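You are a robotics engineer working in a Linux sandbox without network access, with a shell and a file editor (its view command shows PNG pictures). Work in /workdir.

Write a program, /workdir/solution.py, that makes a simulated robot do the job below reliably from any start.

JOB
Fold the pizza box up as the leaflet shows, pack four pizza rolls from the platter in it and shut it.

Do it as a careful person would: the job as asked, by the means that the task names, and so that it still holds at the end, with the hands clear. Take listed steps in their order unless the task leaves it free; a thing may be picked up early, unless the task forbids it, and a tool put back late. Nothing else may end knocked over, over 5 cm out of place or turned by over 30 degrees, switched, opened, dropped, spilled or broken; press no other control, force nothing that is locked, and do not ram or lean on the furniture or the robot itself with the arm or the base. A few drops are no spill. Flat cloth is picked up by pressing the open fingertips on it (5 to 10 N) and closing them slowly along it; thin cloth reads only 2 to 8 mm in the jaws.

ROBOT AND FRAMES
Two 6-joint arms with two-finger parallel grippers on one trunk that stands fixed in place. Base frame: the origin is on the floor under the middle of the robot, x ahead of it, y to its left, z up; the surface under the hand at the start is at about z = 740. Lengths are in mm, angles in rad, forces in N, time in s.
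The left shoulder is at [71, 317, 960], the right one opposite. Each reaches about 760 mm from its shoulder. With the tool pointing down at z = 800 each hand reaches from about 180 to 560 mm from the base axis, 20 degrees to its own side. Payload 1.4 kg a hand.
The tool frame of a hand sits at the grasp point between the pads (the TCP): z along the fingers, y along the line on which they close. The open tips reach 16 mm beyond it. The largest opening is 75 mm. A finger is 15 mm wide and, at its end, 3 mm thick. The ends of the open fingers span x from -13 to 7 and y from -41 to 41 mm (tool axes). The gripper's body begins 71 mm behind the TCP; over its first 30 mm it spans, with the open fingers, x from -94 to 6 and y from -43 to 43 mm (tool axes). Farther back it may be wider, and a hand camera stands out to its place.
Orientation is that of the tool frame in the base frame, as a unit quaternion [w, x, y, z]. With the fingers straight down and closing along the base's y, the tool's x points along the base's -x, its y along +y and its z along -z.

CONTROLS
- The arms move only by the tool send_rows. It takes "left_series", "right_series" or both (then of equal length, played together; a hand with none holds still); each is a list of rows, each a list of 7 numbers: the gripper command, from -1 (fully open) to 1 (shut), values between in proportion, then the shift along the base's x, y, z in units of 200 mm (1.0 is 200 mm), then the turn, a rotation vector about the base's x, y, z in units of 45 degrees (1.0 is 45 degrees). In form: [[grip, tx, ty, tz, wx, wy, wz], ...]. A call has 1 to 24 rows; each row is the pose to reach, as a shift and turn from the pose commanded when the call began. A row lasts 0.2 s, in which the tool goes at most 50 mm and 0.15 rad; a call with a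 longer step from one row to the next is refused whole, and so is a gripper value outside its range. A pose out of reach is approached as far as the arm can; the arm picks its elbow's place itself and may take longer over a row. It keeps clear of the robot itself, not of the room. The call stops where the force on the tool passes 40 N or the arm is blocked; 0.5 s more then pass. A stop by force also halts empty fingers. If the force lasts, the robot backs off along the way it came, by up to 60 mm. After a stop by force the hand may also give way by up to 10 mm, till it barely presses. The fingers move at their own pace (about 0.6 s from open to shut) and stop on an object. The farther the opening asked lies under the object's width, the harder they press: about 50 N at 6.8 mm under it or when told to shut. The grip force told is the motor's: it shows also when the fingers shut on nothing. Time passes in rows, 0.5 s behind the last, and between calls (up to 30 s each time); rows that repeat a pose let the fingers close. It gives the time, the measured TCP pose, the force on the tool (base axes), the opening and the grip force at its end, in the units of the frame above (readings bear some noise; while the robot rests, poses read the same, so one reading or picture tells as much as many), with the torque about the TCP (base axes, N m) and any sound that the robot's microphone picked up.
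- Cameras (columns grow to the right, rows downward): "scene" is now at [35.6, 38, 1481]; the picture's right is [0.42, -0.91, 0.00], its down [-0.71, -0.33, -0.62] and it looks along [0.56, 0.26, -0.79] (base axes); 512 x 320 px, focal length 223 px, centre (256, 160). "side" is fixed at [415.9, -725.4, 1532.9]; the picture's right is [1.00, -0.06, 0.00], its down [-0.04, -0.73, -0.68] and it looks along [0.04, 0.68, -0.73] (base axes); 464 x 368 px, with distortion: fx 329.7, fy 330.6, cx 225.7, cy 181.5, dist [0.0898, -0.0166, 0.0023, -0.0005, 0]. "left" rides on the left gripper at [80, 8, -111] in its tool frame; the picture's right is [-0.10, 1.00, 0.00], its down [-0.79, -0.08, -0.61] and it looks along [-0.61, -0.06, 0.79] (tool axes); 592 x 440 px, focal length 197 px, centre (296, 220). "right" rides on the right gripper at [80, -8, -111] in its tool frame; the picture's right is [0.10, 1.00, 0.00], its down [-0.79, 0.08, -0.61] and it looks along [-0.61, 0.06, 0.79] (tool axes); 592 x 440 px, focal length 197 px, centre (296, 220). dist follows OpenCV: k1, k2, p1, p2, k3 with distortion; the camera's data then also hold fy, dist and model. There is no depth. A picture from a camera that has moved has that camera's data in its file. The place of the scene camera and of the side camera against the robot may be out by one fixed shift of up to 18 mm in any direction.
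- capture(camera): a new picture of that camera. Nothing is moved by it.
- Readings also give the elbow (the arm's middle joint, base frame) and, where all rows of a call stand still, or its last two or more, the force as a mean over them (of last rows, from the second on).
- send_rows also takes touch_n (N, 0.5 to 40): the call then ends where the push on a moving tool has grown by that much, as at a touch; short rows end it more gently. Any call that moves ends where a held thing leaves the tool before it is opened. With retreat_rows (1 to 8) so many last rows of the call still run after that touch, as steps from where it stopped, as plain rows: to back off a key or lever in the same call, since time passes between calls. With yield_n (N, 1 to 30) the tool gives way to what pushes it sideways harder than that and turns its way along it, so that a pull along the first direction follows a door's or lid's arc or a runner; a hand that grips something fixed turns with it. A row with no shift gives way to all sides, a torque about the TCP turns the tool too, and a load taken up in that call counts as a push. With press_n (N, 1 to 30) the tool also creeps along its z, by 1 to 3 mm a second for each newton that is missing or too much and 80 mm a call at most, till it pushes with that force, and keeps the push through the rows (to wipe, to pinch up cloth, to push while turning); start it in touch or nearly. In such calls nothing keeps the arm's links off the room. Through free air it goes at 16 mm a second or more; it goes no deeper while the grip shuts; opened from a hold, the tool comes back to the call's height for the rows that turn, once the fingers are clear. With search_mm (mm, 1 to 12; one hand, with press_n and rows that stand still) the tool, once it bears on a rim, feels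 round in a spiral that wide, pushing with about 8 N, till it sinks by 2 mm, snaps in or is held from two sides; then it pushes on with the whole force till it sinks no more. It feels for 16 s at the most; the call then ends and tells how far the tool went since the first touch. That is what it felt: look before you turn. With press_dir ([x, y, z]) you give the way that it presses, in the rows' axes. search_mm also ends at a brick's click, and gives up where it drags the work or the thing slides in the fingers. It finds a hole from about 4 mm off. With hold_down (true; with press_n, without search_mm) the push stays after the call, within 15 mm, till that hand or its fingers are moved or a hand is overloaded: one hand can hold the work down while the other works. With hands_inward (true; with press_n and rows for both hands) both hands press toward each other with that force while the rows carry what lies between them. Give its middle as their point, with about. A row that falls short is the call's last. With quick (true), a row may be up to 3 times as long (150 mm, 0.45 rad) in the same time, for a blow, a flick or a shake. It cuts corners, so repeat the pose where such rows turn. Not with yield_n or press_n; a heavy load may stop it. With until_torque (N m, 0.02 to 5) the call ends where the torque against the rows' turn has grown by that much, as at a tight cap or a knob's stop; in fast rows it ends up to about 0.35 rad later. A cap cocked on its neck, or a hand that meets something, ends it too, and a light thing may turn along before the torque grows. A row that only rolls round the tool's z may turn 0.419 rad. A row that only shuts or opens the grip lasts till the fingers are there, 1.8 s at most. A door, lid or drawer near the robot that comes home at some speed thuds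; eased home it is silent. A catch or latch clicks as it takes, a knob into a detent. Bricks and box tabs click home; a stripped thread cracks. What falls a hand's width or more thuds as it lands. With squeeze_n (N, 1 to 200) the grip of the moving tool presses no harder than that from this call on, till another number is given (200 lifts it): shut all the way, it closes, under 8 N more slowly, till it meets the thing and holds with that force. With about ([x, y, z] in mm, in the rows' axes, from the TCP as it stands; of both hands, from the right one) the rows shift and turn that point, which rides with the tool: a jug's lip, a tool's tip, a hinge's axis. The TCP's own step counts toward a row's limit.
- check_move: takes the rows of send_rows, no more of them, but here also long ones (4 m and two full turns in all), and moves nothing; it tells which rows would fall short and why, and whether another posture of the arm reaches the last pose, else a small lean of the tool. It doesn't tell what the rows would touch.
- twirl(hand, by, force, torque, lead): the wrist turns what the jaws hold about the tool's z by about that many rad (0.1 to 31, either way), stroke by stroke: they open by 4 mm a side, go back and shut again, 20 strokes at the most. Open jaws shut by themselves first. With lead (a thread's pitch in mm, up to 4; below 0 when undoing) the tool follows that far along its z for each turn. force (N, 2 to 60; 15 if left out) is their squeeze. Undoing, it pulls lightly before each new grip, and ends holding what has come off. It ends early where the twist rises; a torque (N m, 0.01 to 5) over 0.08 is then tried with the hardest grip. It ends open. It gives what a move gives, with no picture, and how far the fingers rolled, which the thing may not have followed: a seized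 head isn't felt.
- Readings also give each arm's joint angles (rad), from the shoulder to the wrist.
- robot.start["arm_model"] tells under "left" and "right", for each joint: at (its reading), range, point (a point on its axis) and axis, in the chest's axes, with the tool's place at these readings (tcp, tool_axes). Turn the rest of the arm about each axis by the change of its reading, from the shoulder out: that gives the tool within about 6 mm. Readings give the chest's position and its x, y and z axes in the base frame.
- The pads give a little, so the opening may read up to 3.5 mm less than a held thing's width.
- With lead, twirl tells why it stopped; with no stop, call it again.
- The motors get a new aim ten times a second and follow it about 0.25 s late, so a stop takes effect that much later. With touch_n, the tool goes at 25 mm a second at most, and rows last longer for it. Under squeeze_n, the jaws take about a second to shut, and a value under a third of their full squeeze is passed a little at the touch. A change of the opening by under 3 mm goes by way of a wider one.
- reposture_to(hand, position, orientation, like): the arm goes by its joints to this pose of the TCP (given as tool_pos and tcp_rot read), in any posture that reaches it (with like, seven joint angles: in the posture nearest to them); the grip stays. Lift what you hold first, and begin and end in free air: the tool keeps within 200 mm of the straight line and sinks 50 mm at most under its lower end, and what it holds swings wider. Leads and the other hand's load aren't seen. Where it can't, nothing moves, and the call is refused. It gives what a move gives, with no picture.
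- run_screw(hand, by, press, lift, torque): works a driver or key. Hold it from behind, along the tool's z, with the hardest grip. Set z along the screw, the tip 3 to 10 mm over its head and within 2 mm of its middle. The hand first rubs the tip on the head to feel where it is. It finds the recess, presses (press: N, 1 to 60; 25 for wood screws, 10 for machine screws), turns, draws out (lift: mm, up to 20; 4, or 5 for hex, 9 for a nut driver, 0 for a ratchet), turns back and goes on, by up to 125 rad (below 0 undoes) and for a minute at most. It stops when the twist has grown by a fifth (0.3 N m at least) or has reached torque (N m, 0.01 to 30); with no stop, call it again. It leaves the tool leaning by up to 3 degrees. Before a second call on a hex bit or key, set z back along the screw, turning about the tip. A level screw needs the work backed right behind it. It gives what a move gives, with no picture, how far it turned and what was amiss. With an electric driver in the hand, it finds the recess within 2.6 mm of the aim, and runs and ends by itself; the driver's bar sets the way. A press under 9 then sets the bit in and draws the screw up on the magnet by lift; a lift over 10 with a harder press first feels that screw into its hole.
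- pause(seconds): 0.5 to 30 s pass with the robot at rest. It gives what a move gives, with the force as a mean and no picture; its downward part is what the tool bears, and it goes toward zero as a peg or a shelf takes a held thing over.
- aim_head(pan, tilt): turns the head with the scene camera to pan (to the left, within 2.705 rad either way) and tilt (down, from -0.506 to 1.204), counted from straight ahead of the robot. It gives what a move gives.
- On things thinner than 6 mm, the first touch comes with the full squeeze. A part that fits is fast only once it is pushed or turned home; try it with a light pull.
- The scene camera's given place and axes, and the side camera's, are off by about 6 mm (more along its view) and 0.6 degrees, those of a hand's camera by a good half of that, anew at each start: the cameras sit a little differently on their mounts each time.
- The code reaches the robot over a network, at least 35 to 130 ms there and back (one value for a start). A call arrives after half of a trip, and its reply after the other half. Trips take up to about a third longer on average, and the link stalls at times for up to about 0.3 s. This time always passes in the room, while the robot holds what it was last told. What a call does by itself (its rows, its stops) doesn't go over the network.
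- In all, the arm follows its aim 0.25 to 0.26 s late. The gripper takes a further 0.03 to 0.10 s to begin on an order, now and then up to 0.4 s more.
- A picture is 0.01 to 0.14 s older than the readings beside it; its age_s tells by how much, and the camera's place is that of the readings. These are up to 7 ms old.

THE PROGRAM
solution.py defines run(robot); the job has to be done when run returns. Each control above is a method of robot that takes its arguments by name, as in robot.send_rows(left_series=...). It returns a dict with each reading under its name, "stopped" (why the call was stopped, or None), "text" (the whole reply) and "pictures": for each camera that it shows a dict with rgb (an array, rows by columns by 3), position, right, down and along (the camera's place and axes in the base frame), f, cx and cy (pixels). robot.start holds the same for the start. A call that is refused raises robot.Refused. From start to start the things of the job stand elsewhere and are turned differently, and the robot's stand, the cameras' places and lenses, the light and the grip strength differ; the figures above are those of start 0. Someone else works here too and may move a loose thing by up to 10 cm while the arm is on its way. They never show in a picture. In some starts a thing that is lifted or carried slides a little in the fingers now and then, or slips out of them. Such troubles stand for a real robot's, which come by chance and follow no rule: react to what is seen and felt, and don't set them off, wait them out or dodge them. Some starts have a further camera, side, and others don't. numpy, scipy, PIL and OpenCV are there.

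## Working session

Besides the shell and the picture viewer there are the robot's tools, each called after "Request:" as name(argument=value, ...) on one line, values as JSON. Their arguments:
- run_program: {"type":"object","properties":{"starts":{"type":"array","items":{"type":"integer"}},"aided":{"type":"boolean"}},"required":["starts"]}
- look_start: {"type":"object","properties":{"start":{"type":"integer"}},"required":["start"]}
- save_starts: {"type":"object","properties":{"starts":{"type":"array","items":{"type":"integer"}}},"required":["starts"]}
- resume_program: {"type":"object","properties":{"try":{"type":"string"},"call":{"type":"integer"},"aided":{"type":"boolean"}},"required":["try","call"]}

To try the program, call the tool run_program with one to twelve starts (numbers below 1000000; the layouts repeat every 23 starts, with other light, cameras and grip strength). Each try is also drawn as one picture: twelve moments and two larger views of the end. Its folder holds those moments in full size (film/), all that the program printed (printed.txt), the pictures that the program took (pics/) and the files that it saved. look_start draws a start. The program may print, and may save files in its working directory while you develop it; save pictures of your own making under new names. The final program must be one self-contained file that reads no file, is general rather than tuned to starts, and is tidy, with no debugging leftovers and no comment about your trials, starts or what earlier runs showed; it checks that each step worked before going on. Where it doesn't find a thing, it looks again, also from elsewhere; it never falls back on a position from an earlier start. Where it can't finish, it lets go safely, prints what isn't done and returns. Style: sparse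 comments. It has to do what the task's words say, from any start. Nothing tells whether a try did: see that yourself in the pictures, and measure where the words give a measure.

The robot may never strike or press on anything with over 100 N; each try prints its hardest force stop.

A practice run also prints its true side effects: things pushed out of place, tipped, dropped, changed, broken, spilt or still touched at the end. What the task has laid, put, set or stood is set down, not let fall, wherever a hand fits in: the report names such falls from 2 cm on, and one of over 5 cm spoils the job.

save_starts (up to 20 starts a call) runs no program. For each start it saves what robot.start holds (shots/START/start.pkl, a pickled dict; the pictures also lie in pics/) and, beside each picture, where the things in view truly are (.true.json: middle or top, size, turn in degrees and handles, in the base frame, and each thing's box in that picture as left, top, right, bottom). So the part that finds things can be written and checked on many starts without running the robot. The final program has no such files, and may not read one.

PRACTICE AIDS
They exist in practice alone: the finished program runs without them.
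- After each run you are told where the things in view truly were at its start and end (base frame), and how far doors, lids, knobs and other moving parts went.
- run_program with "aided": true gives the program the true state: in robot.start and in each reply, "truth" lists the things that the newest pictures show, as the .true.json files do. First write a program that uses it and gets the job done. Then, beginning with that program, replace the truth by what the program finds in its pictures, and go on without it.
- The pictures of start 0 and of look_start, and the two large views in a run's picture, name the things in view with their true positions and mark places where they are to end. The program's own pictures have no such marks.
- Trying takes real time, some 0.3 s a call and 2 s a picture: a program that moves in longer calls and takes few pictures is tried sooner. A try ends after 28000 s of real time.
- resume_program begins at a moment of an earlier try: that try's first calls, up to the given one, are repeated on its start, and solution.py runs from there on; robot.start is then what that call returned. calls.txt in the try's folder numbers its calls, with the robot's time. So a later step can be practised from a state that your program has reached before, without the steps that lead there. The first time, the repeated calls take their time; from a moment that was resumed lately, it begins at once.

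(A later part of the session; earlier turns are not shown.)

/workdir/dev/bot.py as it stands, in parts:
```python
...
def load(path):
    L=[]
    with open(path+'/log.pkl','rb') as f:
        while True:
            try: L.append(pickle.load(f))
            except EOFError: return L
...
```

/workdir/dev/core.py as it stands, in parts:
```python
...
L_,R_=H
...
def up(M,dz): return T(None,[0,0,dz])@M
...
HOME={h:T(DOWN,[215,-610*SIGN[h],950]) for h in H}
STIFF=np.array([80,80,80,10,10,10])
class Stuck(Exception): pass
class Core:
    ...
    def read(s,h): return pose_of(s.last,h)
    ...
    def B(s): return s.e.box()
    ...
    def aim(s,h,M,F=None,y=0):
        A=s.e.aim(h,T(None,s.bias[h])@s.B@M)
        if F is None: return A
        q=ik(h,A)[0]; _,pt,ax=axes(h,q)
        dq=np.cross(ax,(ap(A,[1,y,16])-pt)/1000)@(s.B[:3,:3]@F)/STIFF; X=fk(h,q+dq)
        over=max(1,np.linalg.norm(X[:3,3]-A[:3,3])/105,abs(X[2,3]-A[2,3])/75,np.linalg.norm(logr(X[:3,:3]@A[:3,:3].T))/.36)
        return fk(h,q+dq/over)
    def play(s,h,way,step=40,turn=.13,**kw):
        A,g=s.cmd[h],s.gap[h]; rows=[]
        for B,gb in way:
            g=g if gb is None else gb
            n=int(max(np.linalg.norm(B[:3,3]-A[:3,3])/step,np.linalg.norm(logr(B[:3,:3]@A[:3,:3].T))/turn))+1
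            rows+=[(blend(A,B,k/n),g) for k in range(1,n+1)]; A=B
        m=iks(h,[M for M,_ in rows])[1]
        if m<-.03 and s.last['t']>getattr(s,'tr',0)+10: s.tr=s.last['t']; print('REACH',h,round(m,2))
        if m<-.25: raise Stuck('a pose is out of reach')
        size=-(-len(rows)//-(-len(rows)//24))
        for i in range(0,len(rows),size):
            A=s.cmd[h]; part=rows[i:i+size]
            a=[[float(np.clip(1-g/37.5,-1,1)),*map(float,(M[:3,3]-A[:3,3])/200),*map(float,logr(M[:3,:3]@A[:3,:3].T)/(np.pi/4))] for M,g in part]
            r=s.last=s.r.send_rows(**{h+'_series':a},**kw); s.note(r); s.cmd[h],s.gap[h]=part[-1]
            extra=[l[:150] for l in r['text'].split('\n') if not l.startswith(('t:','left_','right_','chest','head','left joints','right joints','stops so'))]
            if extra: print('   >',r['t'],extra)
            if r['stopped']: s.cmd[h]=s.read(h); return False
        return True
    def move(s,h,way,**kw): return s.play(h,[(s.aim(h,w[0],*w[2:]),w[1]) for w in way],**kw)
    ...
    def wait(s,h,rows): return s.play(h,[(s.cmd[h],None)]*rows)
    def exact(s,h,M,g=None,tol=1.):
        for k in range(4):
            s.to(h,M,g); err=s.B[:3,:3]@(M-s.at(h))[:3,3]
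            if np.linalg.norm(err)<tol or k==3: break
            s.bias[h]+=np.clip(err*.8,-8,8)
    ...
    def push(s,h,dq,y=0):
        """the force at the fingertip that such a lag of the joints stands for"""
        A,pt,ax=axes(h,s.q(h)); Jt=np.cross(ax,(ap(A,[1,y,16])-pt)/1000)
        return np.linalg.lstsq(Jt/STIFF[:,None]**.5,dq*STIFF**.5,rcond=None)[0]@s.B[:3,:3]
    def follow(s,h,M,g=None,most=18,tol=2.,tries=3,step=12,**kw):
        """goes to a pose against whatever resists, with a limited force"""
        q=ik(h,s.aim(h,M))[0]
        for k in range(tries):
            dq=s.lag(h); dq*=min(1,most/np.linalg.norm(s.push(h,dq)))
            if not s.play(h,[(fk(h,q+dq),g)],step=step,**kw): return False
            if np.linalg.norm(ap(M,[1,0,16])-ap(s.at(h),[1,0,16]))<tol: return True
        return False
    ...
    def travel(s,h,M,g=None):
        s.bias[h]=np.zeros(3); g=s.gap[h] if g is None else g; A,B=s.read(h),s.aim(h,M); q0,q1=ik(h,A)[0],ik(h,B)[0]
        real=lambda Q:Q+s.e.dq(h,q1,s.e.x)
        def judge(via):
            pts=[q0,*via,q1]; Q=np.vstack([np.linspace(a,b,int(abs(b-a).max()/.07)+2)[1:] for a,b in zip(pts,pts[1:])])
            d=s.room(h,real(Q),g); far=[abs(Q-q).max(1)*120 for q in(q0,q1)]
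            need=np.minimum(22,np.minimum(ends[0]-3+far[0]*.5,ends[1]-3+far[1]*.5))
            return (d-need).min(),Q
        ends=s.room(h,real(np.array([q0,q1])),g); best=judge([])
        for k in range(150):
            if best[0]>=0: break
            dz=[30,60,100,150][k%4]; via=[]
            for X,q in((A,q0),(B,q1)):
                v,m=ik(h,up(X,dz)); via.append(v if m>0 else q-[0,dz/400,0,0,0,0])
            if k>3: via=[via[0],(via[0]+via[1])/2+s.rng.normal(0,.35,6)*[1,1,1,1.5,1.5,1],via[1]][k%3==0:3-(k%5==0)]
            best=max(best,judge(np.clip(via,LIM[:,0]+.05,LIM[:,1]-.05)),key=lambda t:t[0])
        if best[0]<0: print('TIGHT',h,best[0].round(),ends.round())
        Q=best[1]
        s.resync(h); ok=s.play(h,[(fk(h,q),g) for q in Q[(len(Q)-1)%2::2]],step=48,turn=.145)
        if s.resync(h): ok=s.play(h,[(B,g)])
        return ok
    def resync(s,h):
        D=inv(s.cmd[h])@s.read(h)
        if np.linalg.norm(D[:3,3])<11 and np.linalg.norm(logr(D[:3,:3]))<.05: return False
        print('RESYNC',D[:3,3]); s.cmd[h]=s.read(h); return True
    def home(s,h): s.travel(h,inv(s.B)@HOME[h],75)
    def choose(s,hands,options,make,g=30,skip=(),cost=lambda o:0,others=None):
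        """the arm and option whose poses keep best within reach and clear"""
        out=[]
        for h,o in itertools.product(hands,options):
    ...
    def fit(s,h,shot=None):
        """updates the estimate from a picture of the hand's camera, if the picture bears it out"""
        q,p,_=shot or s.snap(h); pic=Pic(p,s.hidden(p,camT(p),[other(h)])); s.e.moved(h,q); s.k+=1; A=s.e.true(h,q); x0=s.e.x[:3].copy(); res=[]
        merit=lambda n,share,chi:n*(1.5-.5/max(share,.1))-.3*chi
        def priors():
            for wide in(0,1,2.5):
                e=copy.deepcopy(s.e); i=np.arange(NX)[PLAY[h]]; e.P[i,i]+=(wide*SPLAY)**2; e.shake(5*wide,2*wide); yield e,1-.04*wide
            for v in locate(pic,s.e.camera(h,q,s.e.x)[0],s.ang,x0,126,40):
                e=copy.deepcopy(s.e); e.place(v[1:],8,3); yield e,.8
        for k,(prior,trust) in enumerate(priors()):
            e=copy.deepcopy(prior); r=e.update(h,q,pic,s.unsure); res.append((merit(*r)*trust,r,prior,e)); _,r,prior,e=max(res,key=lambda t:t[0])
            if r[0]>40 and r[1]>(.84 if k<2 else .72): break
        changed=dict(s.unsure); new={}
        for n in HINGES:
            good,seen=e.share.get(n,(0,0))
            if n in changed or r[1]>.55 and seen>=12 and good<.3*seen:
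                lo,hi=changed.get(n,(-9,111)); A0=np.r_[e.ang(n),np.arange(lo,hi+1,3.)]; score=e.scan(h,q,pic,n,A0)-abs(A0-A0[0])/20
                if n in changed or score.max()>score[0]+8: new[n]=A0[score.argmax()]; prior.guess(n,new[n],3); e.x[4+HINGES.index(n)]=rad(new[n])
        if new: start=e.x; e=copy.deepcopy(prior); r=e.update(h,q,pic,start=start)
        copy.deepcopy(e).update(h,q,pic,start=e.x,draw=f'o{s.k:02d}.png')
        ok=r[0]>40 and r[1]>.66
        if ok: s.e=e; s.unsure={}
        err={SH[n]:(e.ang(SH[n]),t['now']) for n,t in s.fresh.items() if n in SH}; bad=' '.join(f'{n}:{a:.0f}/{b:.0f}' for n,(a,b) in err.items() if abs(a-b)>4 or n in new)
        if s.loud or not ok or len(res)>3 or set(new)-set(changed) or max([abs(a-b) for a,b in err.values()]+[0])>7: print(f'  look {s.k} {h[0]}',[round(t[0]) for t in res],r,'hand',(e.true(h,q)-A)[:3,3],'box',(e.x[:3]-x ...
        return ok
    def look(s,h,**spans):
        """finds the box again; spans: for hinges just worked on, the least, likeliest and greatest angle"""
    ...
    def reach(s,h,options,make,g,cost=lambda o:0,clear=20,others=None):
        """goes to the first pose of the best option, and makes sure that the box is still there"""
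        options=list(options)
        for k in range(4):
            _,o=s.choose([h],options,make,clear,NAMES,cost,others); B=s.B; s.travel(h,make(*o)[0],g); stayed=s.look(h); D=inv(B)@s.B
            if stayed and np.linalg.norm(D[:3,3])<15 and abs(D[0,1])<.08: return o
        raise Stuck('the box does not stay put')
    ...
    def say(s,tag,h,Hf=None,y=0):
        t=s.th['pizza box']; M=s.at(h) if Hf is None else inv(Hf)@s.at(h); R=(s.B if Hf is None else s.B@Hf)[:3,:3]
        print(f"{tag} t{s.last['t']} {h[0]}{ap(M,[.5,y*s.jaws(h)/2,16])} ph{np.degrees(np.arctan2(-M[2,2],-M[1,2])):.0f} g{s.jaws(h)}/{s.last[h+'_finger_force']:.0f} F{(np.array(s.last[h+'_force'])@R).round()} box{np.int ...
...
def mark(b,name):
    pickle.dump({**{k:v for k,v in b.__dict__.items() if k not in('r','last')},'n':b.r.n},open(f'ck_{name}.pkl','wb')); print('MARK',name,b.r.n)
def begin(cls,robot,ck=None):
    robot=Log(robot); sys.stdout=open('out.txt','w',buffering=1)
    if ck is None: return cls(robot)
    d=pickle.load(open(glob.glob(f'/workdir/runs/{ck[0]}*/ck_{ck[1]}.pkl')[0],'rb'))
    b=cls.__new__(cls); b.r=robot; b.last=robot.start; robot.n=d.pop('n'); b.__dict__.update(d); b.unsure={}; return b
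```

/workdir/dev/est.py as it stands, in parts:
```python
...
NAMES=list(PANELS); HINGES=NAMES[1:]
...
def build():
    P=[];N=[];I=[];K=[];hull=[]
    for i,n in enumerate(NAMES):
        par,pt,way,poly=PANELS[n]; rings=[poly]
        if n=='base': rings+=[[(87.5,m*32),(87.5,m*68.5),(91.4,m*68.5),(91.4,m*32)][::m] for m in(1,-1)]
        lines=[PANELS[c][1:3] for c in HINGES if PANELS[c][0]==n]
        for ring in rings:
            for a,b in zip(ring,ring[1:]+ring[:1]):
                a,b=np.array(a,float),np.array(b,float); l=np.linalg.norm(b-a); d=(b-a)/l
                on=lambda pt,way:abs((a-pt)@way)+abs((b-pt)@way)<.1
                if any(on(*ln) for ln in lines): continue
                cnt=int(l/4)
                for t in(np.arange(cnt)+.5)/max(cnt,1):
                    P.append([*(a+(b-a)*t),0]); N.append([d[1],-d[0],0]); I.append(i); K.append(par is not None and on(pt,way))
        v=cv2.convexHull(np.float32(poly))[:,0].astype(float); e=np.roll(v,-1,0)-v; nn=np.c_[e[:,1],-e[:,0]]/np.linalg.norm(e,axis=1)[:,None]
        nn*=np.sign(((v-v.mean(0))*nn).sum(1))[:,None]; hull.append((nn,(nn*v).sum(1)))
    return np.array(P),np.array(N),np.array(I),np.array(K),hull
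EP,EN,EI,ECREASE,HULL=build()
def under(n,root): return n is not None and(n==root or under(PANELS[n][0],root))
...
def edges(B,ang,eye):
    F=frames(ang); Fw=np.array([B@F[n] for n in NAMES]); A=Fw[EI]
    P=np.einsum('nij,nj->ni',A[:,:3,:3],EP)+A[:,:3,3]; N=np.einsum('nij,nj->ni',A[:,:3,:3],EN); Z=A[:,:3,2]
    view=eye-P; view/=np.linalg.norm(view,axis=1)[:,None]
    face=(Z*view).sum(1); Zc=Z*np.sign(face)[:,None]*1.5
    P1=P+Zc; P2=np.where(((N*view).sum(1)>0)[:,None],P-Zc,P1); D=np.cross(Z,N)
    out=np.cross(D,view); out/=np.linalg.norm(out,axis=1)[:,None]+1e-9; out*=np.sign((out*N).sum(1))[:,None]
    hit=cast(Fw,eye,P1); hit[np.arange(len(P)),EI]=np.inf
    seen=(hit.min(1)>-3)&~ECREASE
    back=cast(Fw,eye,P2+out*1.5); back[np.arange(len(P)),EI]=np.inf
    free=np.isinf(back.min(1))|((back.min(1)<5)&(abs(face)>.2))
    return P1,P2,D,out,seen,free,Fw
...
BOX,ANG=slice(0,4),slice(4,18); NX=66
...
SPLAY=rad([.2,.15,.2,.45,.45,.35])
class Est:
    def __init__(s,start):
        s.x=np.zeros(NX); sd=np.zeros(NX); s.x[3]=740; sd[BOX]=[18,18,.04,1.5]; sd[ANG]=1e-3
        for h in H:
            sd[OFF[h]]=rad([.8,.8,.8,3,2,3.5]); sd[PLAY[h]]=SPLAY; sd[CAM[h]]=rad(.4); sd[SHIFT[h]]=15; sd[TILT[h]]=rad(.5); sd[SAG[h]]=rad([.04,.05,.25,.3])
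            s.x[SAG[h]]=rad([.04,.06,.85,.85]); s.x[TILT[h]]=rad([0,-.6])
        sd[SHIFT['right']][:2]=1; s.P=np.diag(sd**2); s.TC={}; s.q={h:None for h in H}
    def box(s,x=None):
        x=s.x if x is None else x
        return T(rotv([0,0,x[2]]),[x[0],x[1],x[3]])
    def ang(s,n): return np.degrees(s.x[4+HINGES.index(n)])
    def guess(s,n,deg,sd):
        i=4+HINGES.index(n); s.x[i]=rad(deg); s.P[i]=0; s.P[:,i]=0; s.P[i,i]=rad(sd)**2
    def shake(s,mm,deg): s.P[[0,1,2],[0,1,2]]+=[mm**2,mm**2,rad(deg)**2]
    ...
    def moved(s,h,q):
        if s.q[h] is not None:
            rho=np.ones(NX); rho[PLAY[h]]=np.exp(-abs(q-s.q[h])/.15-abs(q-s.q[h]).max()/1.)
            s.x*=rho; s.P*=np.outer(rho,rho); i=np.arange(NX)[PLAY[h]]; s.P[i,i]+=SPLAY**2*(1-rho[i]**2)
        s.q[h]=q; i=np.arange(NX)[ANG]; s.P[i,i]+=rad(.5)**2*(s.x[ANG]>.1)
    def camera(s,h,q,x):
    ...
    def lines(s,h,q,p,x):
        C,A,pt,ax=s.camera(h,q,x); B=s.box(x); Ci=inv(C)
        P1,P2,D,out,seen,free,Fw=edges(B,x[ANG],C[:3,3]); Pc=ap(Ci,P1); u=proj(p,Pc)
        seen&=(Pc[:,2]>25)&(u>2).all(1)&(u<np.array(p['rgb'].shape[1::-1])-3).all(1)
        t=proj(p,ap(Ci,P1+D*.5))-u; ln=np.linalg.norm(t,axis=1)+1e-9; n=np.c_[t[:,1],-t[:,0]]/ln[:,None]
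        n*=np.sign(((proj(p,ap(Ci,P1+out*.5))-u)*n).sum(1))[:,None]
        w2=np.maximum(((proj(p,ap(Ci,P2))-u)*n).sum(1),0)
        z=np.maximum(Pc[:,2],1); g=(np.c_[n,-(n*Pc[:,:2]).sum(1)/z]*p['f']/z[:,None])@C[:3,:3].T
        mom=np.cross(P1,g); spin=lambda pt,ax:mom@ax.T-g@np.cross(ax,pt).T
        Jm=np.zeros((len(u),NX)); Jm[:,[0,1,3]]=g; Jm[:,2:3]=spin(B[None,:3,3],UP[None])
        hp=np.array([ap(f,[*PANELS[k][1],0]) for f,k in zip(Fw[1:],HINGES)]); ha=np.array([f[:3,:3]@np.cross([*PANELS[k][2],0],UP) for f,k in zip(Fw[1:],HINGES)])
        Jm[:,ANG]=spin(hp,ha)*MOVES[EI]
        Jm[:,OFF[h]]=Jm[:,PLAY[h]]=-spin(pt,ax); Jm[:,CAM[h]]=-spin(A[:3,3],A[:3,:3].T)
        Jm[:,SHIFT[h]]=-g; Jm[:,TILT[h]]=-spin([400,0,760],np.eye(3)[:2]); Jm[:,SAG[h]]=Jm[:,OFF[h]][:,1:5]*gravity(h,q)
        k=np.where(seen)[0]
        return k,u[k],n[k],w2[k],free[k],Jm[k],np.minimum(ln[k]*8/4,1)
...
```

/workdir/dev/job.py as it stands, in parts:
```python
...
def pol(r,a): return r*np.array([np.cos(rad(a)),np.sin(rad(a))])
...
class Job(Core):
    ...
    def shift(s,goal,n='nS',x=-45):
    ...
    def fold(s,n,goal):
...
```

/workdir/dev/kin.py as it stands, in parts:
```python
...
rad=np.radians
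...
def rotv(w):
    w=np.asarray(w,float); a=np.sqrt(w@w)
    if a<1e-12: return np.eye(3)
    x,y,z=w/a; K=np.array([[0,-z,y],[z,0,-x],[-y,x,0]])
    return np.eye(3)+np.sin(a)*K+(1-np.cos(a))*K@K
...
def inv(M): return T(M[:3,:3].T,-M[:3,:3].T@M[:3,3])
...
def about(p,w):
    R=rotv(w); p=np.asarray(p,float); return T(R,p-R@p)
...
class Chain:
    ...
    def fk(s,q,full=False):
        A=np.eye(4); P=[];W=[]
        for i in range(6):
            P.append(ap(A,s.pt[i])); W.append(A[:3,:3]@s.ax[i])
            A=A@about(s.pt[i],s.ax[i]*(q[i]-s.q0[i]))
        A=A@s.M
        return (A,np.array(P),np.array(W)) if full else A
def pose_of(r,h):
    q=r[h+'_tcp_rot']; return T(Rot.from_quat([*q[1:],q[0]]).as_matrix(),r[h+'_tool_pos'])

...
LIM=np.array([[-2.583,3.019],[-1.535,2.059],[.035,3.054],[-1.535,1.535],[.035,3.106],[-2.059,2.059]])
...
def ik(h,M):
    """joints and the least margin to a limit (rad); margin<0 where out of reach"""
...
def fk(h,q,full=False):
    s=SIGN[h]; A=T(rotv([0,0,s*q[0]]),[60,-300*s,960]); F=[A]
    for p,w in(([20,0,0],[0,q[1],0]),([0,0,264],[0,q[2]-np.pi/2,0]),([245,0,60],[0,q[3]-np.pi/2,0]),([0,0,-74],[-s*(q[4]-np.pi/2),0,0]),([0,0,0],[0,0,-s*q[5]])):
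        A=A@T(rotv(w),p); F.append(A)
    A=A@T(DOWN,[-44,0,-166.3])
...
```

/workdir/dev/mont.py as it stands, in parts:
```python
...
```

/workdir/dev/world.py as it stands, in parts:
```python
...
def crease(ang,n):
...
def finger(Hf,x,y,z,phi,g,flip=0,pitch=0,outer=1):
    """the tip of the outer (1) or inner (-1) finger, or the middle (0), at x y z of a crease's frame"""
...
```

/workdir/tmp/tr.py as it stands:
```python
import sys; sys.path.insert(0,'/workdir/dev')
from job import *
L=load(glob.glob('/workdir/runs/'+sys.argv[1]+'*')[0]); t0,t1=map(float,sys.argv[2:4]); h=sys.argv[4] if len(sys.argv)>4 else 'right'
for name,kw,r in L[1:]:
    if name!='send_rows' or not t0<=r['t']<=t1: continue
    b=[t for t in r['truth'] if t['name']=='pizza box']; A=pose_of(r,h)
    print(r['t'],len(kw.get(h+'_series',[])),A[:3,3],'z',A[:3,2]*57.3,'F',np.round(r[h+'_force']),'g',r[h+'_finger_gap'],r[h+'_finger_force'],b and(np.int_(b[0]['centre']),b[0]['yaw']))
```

```bash
cd /workdir; dev/o 040 | cut -c1-190 | tail -48; cat tmp/lay.py | head -30
```

```text
  look 61 r [154] (167, 0.87, 0.6) hand [-0.4 -0.1 -0.5] box [-0.4  0.1  0.1] fW:32/26 fBE:90/84 fS:80/74
crimp fW (-10, 1, 84, 147) l 18 g 26
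REACH right -0.08
REACH right -0.08
REACH right -0.08
REACH right -0.08
REACH right -0.08
   > 477.0 ['right hand out of reach, approached as far as the arm can: row 1 (row 1: joint 4 at its end (1 is at the shoulder); short by 24.0 mm and 0.0 rad)']
REACH right -0.08
REACH right -0.08
REACH right -0.08
REACH right -0.08
shut t480.7 r[-8.8 18.9 24.6] ph84 g1.9/52 F[ 0. -2.  4.] box[ 447 -195  742],5,0 fW=83
REACH right -0.08
held t488.3 r[ -8.9 -12.4  16.5] ph147 g1.9/52 F[-0. -0.  1.] box[ 447 -195  742],5,0 fW=147
  look 62 r [133, 142] (151, 0.9, 0.9) hand [-0.6  0.2 -0.8] box [ 5.6 -1.   0.2] fW:83/84 fBE:90/84 fS:80/74
MARK fW 363
RESYNC [ -0.1   6.7 -17.4]
  look 63 r [175] (185, 0.91, 3.8) hand [ 0.6  0.3 -0.4] box [-0.9 -1.8 -0.1] fBE:90/84 fS:80/74
pinch nW (20, 0) N21 sq13 phi86 a0.6 85.7 [-19.6   3.1] g67.3/0 F[-1. 23.] | 87.2 [-7.8  0.6] g53.3/5 F[ 2. 22.] | g38.5 a6.8 => 6.8
  look 64 r [171, 165, 166] (178, 0.93, 1.9) hand [-0.4 -0.1 -0.3] box [-2.5  0.3 -0.4] nW:3/7 fBE:90/84 fS:80/74
  look 65 r [173] (182, 0.91, 1.4) hand [-0.1  0.4 -0.3] box [-0.3 -0.2 -0. ] nW:4/7 fBE:90/84 fS:80/74
pinch nW (20, 0) N21 sq13 phi85.2 a6.8 85.1 [-20.3   3.4] g67.3/0 F[ 1. 25.] | 87.1 [-2.8  0. ] g47.4/11 F[ 5. 25.] | g37.7 a40.4 => 18.2
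  look 66 r [154, 167, 164] (175, 0.92, 0.9) hand [ 0.3 -0.6  0.4] box [ 0.5 -0.4  0.2] nW:15/18 fBE:90/84 fS:80/74
  look 67 r [171] (180, 0.91, 0.4) hand [-0.1  0.1 -0.1] box [ 0.1 -0.1 -0. ] nW:16/18 fBE:90/84 fS:80/74
pinch nW (20, 0) N21 sq13 phi86.8 a18.2 86.7 [-21.6   2. ] g66.6/0 F[ 0. 22.] | 87.4 [-15.5   0.5] g56.2/9 F[ 2. 22.] | g38.5 a56.2 => 29.6
  look 68 r [145, 149, 152] (165, 0.87, 2.9) hand [-0.5 -0.7  0.5] box [2.7 1.4 0.7] nW:32/30 fBE:90/84 fS:80/74
  look 69 r [162] (177, 0.86, 0.4) hand [-0.4  0.1 -0. ] box [0.1 0.2 0. ] fBE:90/84 fS:80/74
crimp nW (20, 0, 84, 120) l 18 g 26
shut t543.7 r[ 9.8 -3.  21.1] ph78 g2.2/52 F[0. 2. 8.] box[ 452 -201  742],6,0 nW=77
held t550.9 r[ 15.5 -15.1  21.9] ph118 g2.2/52 F[-0.  2.  0.] box[ 454 -198  743],4,1 nW=117
  look 70 r [171, 174] (190, 0.86, 0.5) hand [ 0.2 -0.2  0.2] box [ 0.1 -3.5  0.1] nW:67/66 fBE:90/84 nS:85/83 fS:80/74
squeeze nW (20, 0) d 40 end 18.7
  look 71 r [156, 151, 139] (173, 0.84, 1.2) hand [-0.1  0.7 -0.3] box [-0.1  0.2  0.2] fBE:90/84 nS:85/83 fS:80/74
rolled t563.8 r[ 23.8 -42.9  -0.8] ph120 g51.1/0 F[ 1.  6. 23.] box[ 444 -199  742],5,0 nW=94
shut t565.9 r[ 24.4 -43.6  -1.4] ph119 g16.3/0 F[ 1.  8. 23.] box[ 444 -199  742],5,0 nW=158
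held t569.4 r[ 24.4 -43.8  -1.4] ph119 g16.3/0 F[ 0.  8. 23.] box[ 444 -199  742],5,0 nW=158
  look 72 r [182, 180, 171] (195, 0.92, 16.7) hand [ 0.1 -0.1 -0.2] box [ 0.  -0.8 -0.1] nW:89/91 fBE:90/84 nS:85/83 fS:80/74
MARK nW 425
  look 73 r [223] (245, 0.85, 2.0) hand [-0.6  0.6 -0.4] box [ 0.7 -0.4  0. ] nW:88/91 fBE:90/84
pinch FL (35, 1) N21 sq13 phi86 a1.2 87.6 [-22.3  -1.4] g67.3/0 F[ 2. 21.] | 87.3 [-21.2  -1.4] g59.6/12 F[ 0. 21.] | g37.7 a36.0 => 20.4
  look 74 r [154, 157, 178] (198, 0.85, 6.8) hand [ 0.2 -1.2  0.2] box [-0.1  6.5  0.1] FL:20/20 nW:88/91 fBE:90/84
  look 75 r [226] (246, 0.86, 0.9) hand [-0.3  0.4  0.4] box [ 0.4  0.4 -0.1] nW:88/91 fBE:90/84
crimp FL (35, 1, 84, 141) l 13 g 30
shut t601.3 r[37. 10. 28.] ph82 g2.2/52 F[-2. -0. 10.] box[ 443 -193  742],5,0 FL=80
held t608.6 r[ 34.6 -19.3  20. ] ph142 g1.9/52 F[-0.  0.  2.] box[ 446 -197  742],5,0 FL=142
  look 76 r [231, 247] (271, 0.85, 0.5) hand [ 0.4 -0.1  0. ] box [ 2.7 -1.8 -0. ] FL:82/81 nW:88/91 fBE:90/84 fS:80/74
MARK FL 453
import json,glob,numpy as np
for s in range(23):
    th={}; rolls=set()
    for f in glob.glob(f'shots/{s}/pics/*.true.json'):
        for t in json.load(open(f))['things']:
            if t['name']=='pizza roll': rolls.add(tuple(t['centre']))
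            elif not t['name'].startswith('pizza box '): th[t['name']]=t
    b=th.pop('pizza box')
    print(s,b['centre'][:2],round((b['yaw']+360)%360-180),{k:(v.get('centre') or v.get('top'),v.get('size'),v.get('yaw')) for k,v in th.items()},np.mean(list(rolls),0).round()[:2] if rolls else None,len(rolls))
```

```bash
cd /workdir; cat >> dev/job.py <<'E'
    def rear(s):
        Hf=lambda:crease(s.ang,'BW')
        wall=lambda x,fl,p:finger(crease(s.ang,'FW'),x,-3.3,22,90,0,fl,p,0)
        pose=lambda fl,p,phi,I:finger(Hf(),0,*I,phi,0,fl,p,-1)
        arc=[pol(r,a) for r,a in((212,3),(208,10),(205,20),(200,32),(195,45),(190,58),(185,70),(180,82),(178,92),(178,100))]
        make=lambda *o:[pose(*o,I) for I in[(260,20),*arc]]
        _,o=s.choose([R_],itertools.product((0,1),(0,-15,15),(45,38,52)),make,0,NAMES,lambda o:abs(o[1])/100+abs(o[2]-45)/100)
        s.travel(R_,pose(*o,(275,60)),0); Q=iks(R_,[s.aim(R_,M) for M in make(*o)])[0]
        w=s.reach(L_,itertools.product((0,-30,30),(0,1),(0,-15,15,-30,30)),lambda *w:[up(wall(*w),50),wall(*w)],30,lambda w:abs(w[2])/200+abs(w[0])/200,30,Q)
        print('rear',o,w); M=wall(*w); s.exact(L_,M,30,1.5); s.move(L_,[(M,0)]*2); s.show=['BW','LID','nBE','fBE','nW','fW','FL']
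        M=s.cmd[L_]; s.play(L_,[(s.B@about([98,0,0],[0,rad(7),0])@inv(s.B)@M,0)],step=8); s.say('pitched',L_)
        s.exact(R_,pose(*o,(250,10)),0,2); s.move(R_,[(pose(*o,arc[0]),0)],step=15); s.say('under',R_,Hf())
        s.play(L_,[(up(M,-8),0)],step=8); s.say('down',L_)
        for I in arc[1:]: s.move(R_,[(pose(*o,I),0)],step=15); s.say(f'{I.round()}',R_,Hf())
        s.wait(R_,5); s.move(R_,[(pose(*o,I),0) for I in[*arc[-2:4:-1],pol(260,40)]]); s.say('left',R_,Hf()); s.o=o
        s.play(L_,[(M,30)]); s.play(L_,[(up(M,50),30)]); s.say('end',L_); s.e.shake(4,2); s.look(L_,BW=(30,48,70),LID=(-6,3,30))
E
cat > dev/exp.py <<'E'
from job import *
G=T(rz(90),[440,-195,740])
def run(robot):
    s=begin(Job,robot,('049','seat'))
    s.home(L_); s.shift(G,x=20)
    for n in('fW','nW','FL'): s.fold(n,84)
    mark(s,'wings'); s.rear(); mark(s,'rear')
E
```

```text
(no output)
```

Request:
resume_program(try="049_start58", call=219, aided=true)

```text
start 58: the program crashed; ended at 368 s after 35 calls; force stops 0; side effects: none; picture: runs/050_start58/film.png
truly, at the start (base frame, mm): pizza box middle [390.0, -195.0, 741.0], turned -178.0 degrees; pizza roll middle [379.0, 193.0, 754.0], turned -41.0 degrees; pizza box inside top [390.0, -197.0, 743.0], turned -178.0 degrees; pizza roll middle [506.0, 207.0, 754.0], turned -161.0 degrees; pizza roll middle [441.0, 264.0, 754.0], turned 119.0 degrees; pizza roll middle [444.0, 136.0, 754.0], turned 39.0 degrees; pizza box right front ear middle [270.0, -76.0, 741.0], turned to -0.0 degrees (shut 90.0, open 0.0); pizza box right side middle [274.0, -199.0, 741.0], turned to 0.0 degrees (shut 90.0, open 0.0); pizza box front wall middle [386.0, -74.0, 741.0], turned to -0.0 degrees (shut 90.0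, open 0.0); pizza box wall top middle [385.0, -47.0, 741.0], turned to -0.0 degrees (shut 90.0, open 0.0); pizza box inner wall middle [384.0, -20.0, 741.0], turned to 0.0 degrees (shut 90.0, open 0.0); platter middle [443.0, 200.0, 745.0], turned -41.0 degrees; pizza box right back ear middle [278.0, -319.0, 741.0], turned to 0.0 degrees (shut 90.0, open 0.0); pizza box left front ear middle [501.0, -69.0, 741.0], turned to -0.0 degrees (shut 90.0, open 0.0); pizza box back wall middle [394.0, -316.0, 741.0], turned to -0.0 degrees (shut 90.0, open 0.0); pizza box left side middle [505.0, -192.0, 741.0], turned to 0.0 degrees (shut 90.0, open 0.0)
truly, at the end (base frame, mm): pizza box middle [378.0, -195.0, 741.0], turned -177.0 degrees; pizza roll middle [379.0, 193.0, 754.0], turned -41.0 degrees; pizza box inside top [378.0, -197.0, 743.0], turned -177.0 degrees; pizza roll middle [506.0, 207.0, 754.0], turned -161.0 degrees; pizza roll middle [441.0, 264.0, 754.0], turned 119.0 degrees; pizza roll middle [444.0, 136.0, 754.0], turned 39.0 degrees; pizza box right back ear middle [317.0, -300.0, 766.0], turned to 71.7 degrees (shut 90.0, open 0.0); pizza box back wall middle [384.0, -316.0, 741.0], turned to 0.0 degrees (shut 90.0, open 0.0); pizza box left back ear middle [448.0, -288.0, 766.0], turned to 83.9 degrees (shut 90.0, open 0.0); pizza box right side middle [286.0, -200.0, 766.0], turned to 88.5 degrees (shut 90.0, open 0.0); pizza box lid middle [390.0, -431.0, 741.0], turned to -0.0 degrees (shut 90.0, open 0.0); pizza box right lid wing middle [285.0, -440.0, 742.0], turned to 0.8 degrees (shut 90.0, open 0.0); pizza box left side middle [470.0, -190.0, 766.0], turned to 88.9 degrees (shut 90.0, open 0.0); pizza box wall top middle [373.0, -102.0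, 790.0], turned to 79.5 degrees (shut 90.0, open 0.0); pizza box left lid wing middle [496.0, -429.0, 742.0], turned to 0.1 degrees (shut 90.0, open 0.0); pizza box inner wall middle [374.0, -106.0, 767.0], turned to 99.5 degrees (shut 90.0, open 0.0)
truly, parts that move: pizza box right front ear turns from 90 (shut) to 0 (open) degrees: -0 at the start, -0 to 97.5 on the way, 89.9 at the end; pizza box right side turns from 90 (shut) to 0 (open) degrees: 0 at the start, 0 to 90.4 on the way, 88.5 at the end; pizza box front wall turns from 90 (shut) to 0 (open) degrees: -0 at the start, -0.5 to 90.8 on the way, 89.5 at the end; pizza box wall top turns from 90 (shut) to 0 (open) degrees: -0 at the start, -0 to 85 on the way, 79.5 at the end; pizza box inner wall turns from 90 (shut) to 0 (open) degrees: 0 at the start, 0 to 108.8 on the way, 99.5 at the end; pizza box right back ear turns from 90 (shut) to 0 (open) degrees: 0 at the start, 0 to 84.9 on the way, 71.7 at the end; pizza box left front ear turns from 90 (shut) to 0 (open) degrees: -0 at the start, -0 to 98.7 on the way, 89.6 at the end; pizza box back wall turns from 90 (shut) to 0 (open) degrees: -0 at the start, -0 to 8 on the way, 0 at the end
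Traceback (most recent call last):
  File "/workdir/dev/exp.py", line 5, in run
    s.home(L_); s.shift(G,x=20)
                ~~~~~~~^^^^^^^^
  File "/workdir/dev/job.py", line 68, in shift
    h=R_; o=s.reach(h,itertools.product((0,1),(0,-20,20),(0,10)),make,30,lambda o:abs(o[1])/100+o[2]/50,30)
            ~~~~~~~^^^^^^^^^^^^^^^^^^^^^^^^^^^^^^^^^^^^^^^^^^^^^^^^^^^^^^^^^^^^^^^^^^^^^^^^^^^^^^^^^^^^^^^^
  File "/workdir/dev/core.py", line 161, in reach
    raise Stuck('the box does not stay put')
core.Stuck: the box does not stay put
```

```bash
cd /workdir; dev/o | grep -v '^  look.*nBE:[0-9/]* *$' | cut -c1-180
```

```text
RESYNC [ -7.5 -10.    5.2]
   > 309.9 ['stopped in row 14 (left hand): the arm was blocked; the commanded pose is now the measured one']
  look 36 r [24, 24, 28, 40, -10, -45, -40] (97, 0.51, 1.5) hand [-0.7  3.1 -0.4] box [ 9.9 -9.8  0.3] nFE:95/90 WT:90/80 IW:90/100 FW:94/90 nBE:84/72 fFE:95/90 LOST
  look 37 r [67, 62, 56, 50, 11, 11, -45] (124, 0.52, 0.8) hand [-0.2  0.5 -0.1] box [ 8.  -1.8 -0.1] WT:90/80 IW:90/100 nFE:95/90 FW:94/90 nBE:84/72 fFE:95/90 LOST
  look 38 r [79, 76, 81, 77, 63, 62, 21] (173, 0.51, 1.3) hand [-1.6  0.1 -0.3] box [  7.5 -12.7  -0.2] nBE:84/72 WT:90/80 IW:90/100 nFE:95/90 LOST
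  look 39 r [-2, -5, -1, -1, -40, -49, -9] (61, 0.33, 2.0) hand [-0.5  2.3  1.7] box [ 8.2 -6.  -0.2] WT:90/80 nFE:96/90 IW:90/100 fFE:94/90 nBE:84/72 LOST
  look 41 r [53, 54, 48, 54, 8, 20, -36] (112, 0.56, 1.6) hand [-0.8 -4.1 -0. ] box [ 0.9 -8.8 -0. ] nFE:95/90 WT:90/80 IW:89/100 FW:79/90 nBE:84/72 fFE:94/90 LOST
  look 42 r [45, 43, 44, 36, 19, -40, 21] (110, 0.46, 0.6) hand [0.1 0.4 0.1] box [-0.4 -0.5 -0.3] WT:90/80 IW:89/100 FW:81/90 nFE:95/90 nBE:83/72 fFE:94/90 LOST
  look 43 r [130, 126, 117, 101, 107, 2, 98] (209, 0.66, 1.3) hand [-0.5  0.4 -0.4] box [-0.5 -1.  -0.1] nBE:75/72 WT:90/80 IW:89/100 LOST
  look 44 r [10, 7, 12, 1, -40, -5, -37] (76, 0.38, 1.4) hand [-3.3 -0.6 -0.4] box [-4.7  0.7  1. ] WT:90/80 IW:90/100 nFE:94/90 FW:80/90 fFE:95/90 nBE:84/72 LOST
RESYNC [-4.5 -8.6 -5.7]
  look 46 r [43, 38, 36, 32, -15, -53, -39] (95, 0.48, 0.5) hand [0.6 0.7 0. ] box [ 0.2  0.  -0. ] nFE:95/90 WT:90/80 IW:89/100 FW:79/90 nBE:82/72 fFE:94/90 LOST
  look 47 r [32, 27, 40, 26, 12, 17, -57] (116, 0.45, 0.7) hand [-0.4 -1.2 -0.6] box [0.1 3.7 0.5] WT:90/80 IW:89/100 nFE:95/90 FW:79/90 nBE:83/72 fFE:94/90 LOST
  look 48 r [161, 152, 145, 127, 129, -9, -19] (225, 0.74, 0.5) hand [-0.2  0.   0. ] box [ 1.1 -0.4 -0.1] nBE:75/72 WT:90/80 IW:88/100 
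  look 49 r [54, 50, 49, 37, 41, -34, -51] (103, 0.52, 3.4) hand [-0.   0.9  0.2] box [ 1.5 -0.3 -0.1] nFE:94/90 WT:91/80 IW:90/100 FW:84/90 fFE:95/90 LOST
  look 50 r [58, 58, 55, 43, 14, -46, -59] (122, 0.5, 1.2) hand [0.2 0.3 0.4] box [0.4 1.5 0.3] WT:90/80 IW:88/100 nFE:95/90 FW:84/90 fFE:94/90 LOST
  look 51 r [188, 179, 168] (235, 0.82, 0.2) hand [ 0.3 -0.   0.2] box [ 0.7  0.2 -0.1] WT:89/80 IW:87/100 
    h=R_; o=s.reach(h,itertools.product((0,1),(0,-20,20),(0,10)),make,30,lambda o:abs(o[1])/100+o[2]/50,30)
            ~~~~~~~^^^^^^^^^^^^^^^^^^^^^^^^^^^^^^^^^^^^^^^^^^^^^^^^^^^^^^^^^^^^^^^^^^^^^^^^^^^^^^^^^^^^^^^^
  File "/workdir/dev/core.py", line 161, in reach
    raise Stuck('the box does not stay put')
core.Stuck: the box does not stay put
```

```bash
cd /workdir; python3 dev/v.py 050 36,37,38,43 2 1; python3 tmp/tr.py 050 300 316 left
```

```text
309.9 14 [575.1 356.5 894.5] z [ 13.6   7.9 -55.1] F [-4.  0. -1.] g 74.7 0.1 (array([ 378, -195,  741]), -177.0)
314.5 0 [575.  356.6 894.5] z [ 13.6   7.9 -55.1] F [-5.  0. -2.] g 74.7 0.0 (array([ 378, -195,  741]), -177.0)
```

View /workdir/tmp/m.png

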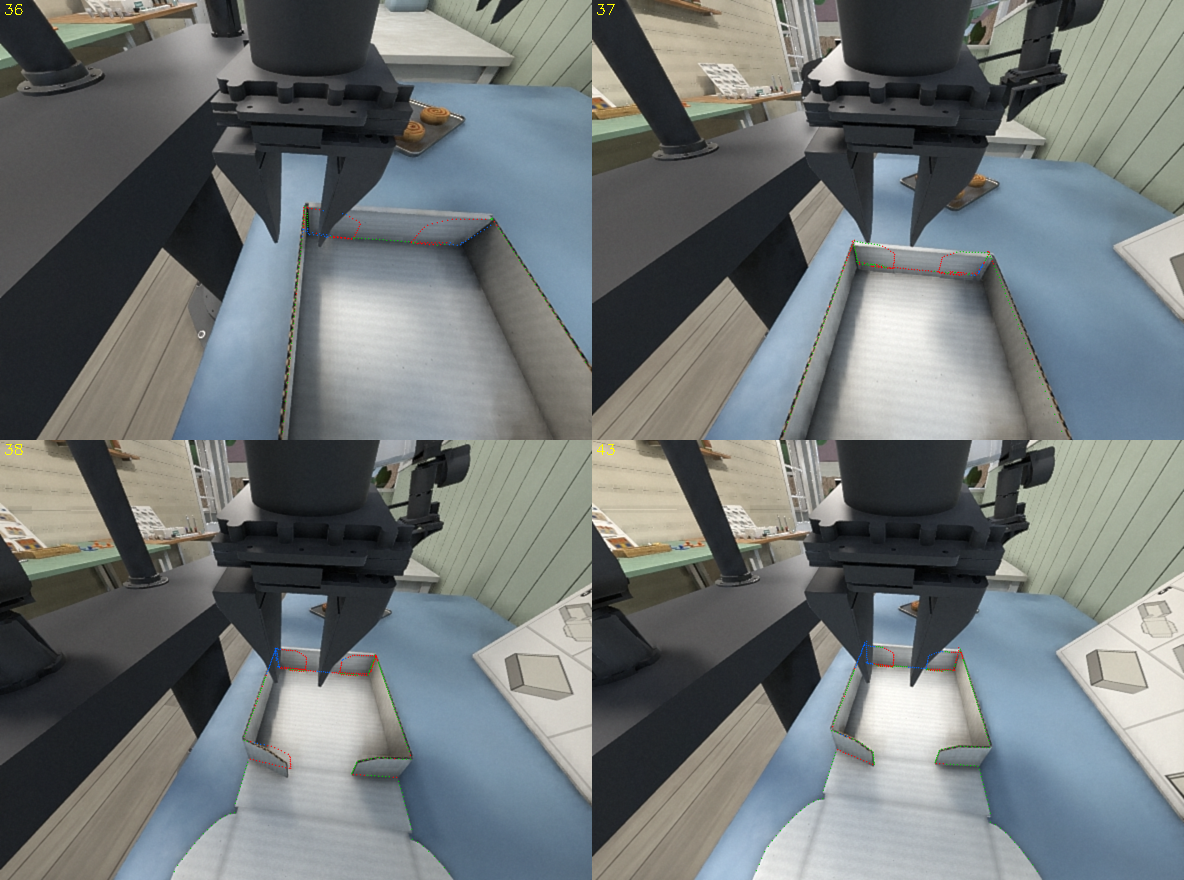

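```bash
cd /workdir; cat > tmp/blk.py <<'E'
import sys; sys.path.insert(0,'/workdir/dev')
from job import *
np.set_printoptions(precision=2)
L=load(glob.glob('/workdir/runs/'+sys.argv[1]+'*')[0])
for i,(name,kw,r) in enumerate(L):
    if name=='send_rows' and r['stopped'] and 'blocked' in r['text']:
        h='left' if 'left_series' in kw else 'right'
        prev=[x[2] for x in L[:i] if h+'_tool_pos' in x[2]][-1]; A=pose_of(prev,h)
        for row in kw[h+'_series']:
            M=T(rotv(np.array(row[4:])*np.pi/4)@A[:3,:3],A[:3,3]+np.array(row[1:4])*200); print(M[:3,3].round(),*ik(h,M))
        print(r['text'][:900])
E
python3 tmp/blk.py 050; python3 dev/v.py 050 f0,f1 2 1
```

```text
[411. -85. 853.] [0.86 1.15 0.54 1.29 1.85 0.87] -0.02080102498447047
[434. -56. 858.] [0.79 1.14 0.54 1.31 1.84 0.8 ] -0.020756698027655035
[451. -24. 864.] [0.72 1.09 0.61 1.29 1.83 0.73] 0.006533927182763364
[469.   7. 869.] [0.65 1.08 0.61 1.31 1.82 0.66] 0.009999468750160077
[482.  41. 875.] [0.58 1.04 0.67 1.3  1.81 0.59] 0.040212517478268525
[494.  74. 880.] [0.51 1.02 0.69 1.31 1.8  0.53] 0.04709567495519877
[502. 108. 885.] [0.45 0.98 0.74 1.3  1.79 0.46] 0.08019253002108144
[509. 142. 890.] [0.38 0.96 0.76 1.3  1.78 0.39] 0.09048544912770354
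[512. 176. 895.] [0.31 0.93 0.81 1.29 1.77 0.32] 0.12642383303700286
[514. 211. 900.] [0.24 0.91 0.83 1.3  1.76 0.25] 0.1401144326809572
[512. 244. 905.] [0.17 0.87 0.88 1.29 1.75 0.19] 0.17884847663740402
[509. 278. 909.] [0.1  0.85 0.9  1.3  1.74 0.12] 0.19592044642615747
[502. 309. 914.] [0.03 0.81 0.95 1.29 1.73 0.05] 0.23740079789851337
[495. 341. 918.] [-0.03  0.79  0.97  1.3   1.72 -0.02] 0.23703802519661044
t: 309.9
left_tool_pos: [575.1, 356.5, 894.5]
left_tcp_rot: [0.121, -0.023, 0.99, 0.067]
left_force: [-3.8, 0.2, -1.4]
left_wrist_torque: [-0.02, 0.0, 0.01]
left_finger_gap: 74.7
left_finger_force: 0.1
left_joint angles: [-0.066, 1.332, 0.0, 0.009, 1.552, 1.693, -0.037]
left_elbow: [335.9, 318.0, 1023.2]
right_tool_pos: [296.7, -272.5, 835.1]
right_tcp_rot: [0.015, 0.733, 0.68, 0.012]
right_force: [1.9, -0.2, -0.7]
right_wrist_torque: [0.03, -0.02, 0.01]
right_finger_gap: 30.0
right_finger_force: 0.1
right_joint angles: [-0.068, 0.003, 0.0, 2.438, 0.661, 1.573, 1.578]
right_elbow: [81.0, -300.8, 1224.0]
left joints allow a turn about the tool's z of: [0.0, 0.0]
chest position: [-0.2, -0.2, 960.2]
chest axes: [[1.0, 0.0, 0.0], [0.0, 1.0, 0.0], [0.0, 0.0, 1.0]]
head pan, tilt: [-0.11, 1.094]
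stops so far: 2
stopped in row 14 (left hand): the arm was blocked; the commanded pose is now the m
```

View /workdir/tmp/m.png

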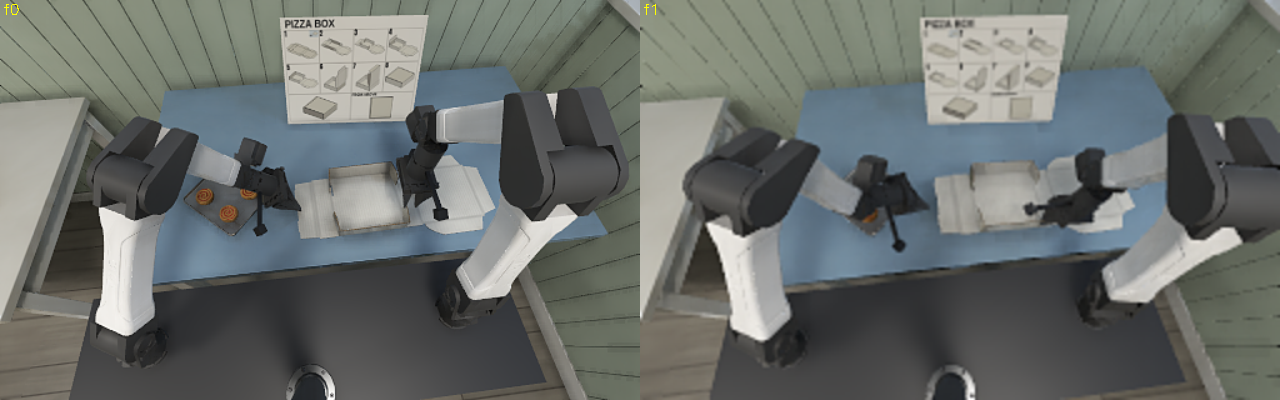

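```bash
cd /workdir; python3 - <<'E'
p='dev/est.py'; s=open(p).read()
s=s.replace("""    return np.array(P),np.array(N),np.array(I),np.array(K),hull
EP,EN,EI,ECREASE,HULL=build()""","""    for y in np.arange(-86,87,4.): P.append([146.2,y,0]); N.append([1,0,0]); I.append(1); K.append(True)
    return np.array(P),np.array(N),np.array(I),np.array(K),hull
EP,EN,EI,ECREASE,HULL=build()
FRONT=dict(FW=89.6,WT=80,IW=100,nFE=90,fFE=90,nS=88.7,fS=88.7)
SHOWN={False:~ECREASE,True:(~ECREASE|(EP[:,0]==146.2))&~np.isin(EI,[NAMES.index(n) for n in('base','WT','IW','nFE','fFE')])}""")
s=s.replace("seen=(hit.min(1)>-3)&~ECREASE","seen=hit.min(1)>-3")
s=s.replace("        seen&=(Pc[:,2]>25)","        seen&=SHOWN[s.locked]&(Pc[:,2]>25)")
s=s.replace("class Est:\n","class Est:\n    locked=False\n    def lock(s):\n        s.locked=True\n        for n,a in FRONT.items(): s.guess(n,a,.2)\n")
s=s.replace("rad(.5)**2*(s.x[ANG]>.1)","rad(.5)**2*(s.x[ANG]>.1)*[not(s.locked and n in FRONT) for n in HINGES]")
open(p,'w').write(s)
p='dev/core.py'; s=open(p).read()
s=s.replace("        size=-(-len(rows)","        rows=[(within(h,M),g) for M,g in rows]\n        size=-(-len(rows)")
s=s.replace("class Stuck","""def within(h,M):
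    q=ik(h,M)[0]; lo=LIM[:,0]+[.02,.02,.5,.02,.02,.02]; short=max(lo[2]-q[2],0)
    return fk(h,np.clip(q+short*np.array([0,-.5,1,-.5,0,0]),lo,LIM[:,1]-.02))
class Stuck""")
s=s.replace("            if n in changed or r[1]>.55","            if e.locked and n in FRONT: continue\n            if n in changed or r[1]>.55")
s=s.replace("most/np.linalg.norm(s.push(h,dq))","most/(np.linalg.norm(s.push(h,dq))+.01)")
s=s.replace("        s.resync(h); ok=s.play(h,[(fk(h,q),g) for q in Q[(len(Q)-1)%2::2]],step=48,turn=.145)","        s.resync(h); ok=s.play(h,[(fk(h,q),g) for q in Q[(len(Q)-1)%2::2]],step=48,turn=.145)")
s=s.replace("    def home(s,h): s.travel(h,inv(s.B)@HOME[h],75)","""    def home(s,h):
        q=s.q(h)
        if q[2]<.9: s.resync(h); s.play(h,[(fk(h,q+[0,-.35,.45,-.1,0,0]),None)])
        s.travel(h,inv(s.B)@HOME[h],75)""")
open(p,'w').write(s)
p='dev/exp.py'; s=open(p).read()
s=s.replace("    s.home(L_);","    s.e.lock(); s.e.shake(4,2); s.look(R_,nBE=(60,72,90)); s.home(L_);")
open(p,'w').write(s)
E
```

```text
(no output)
```

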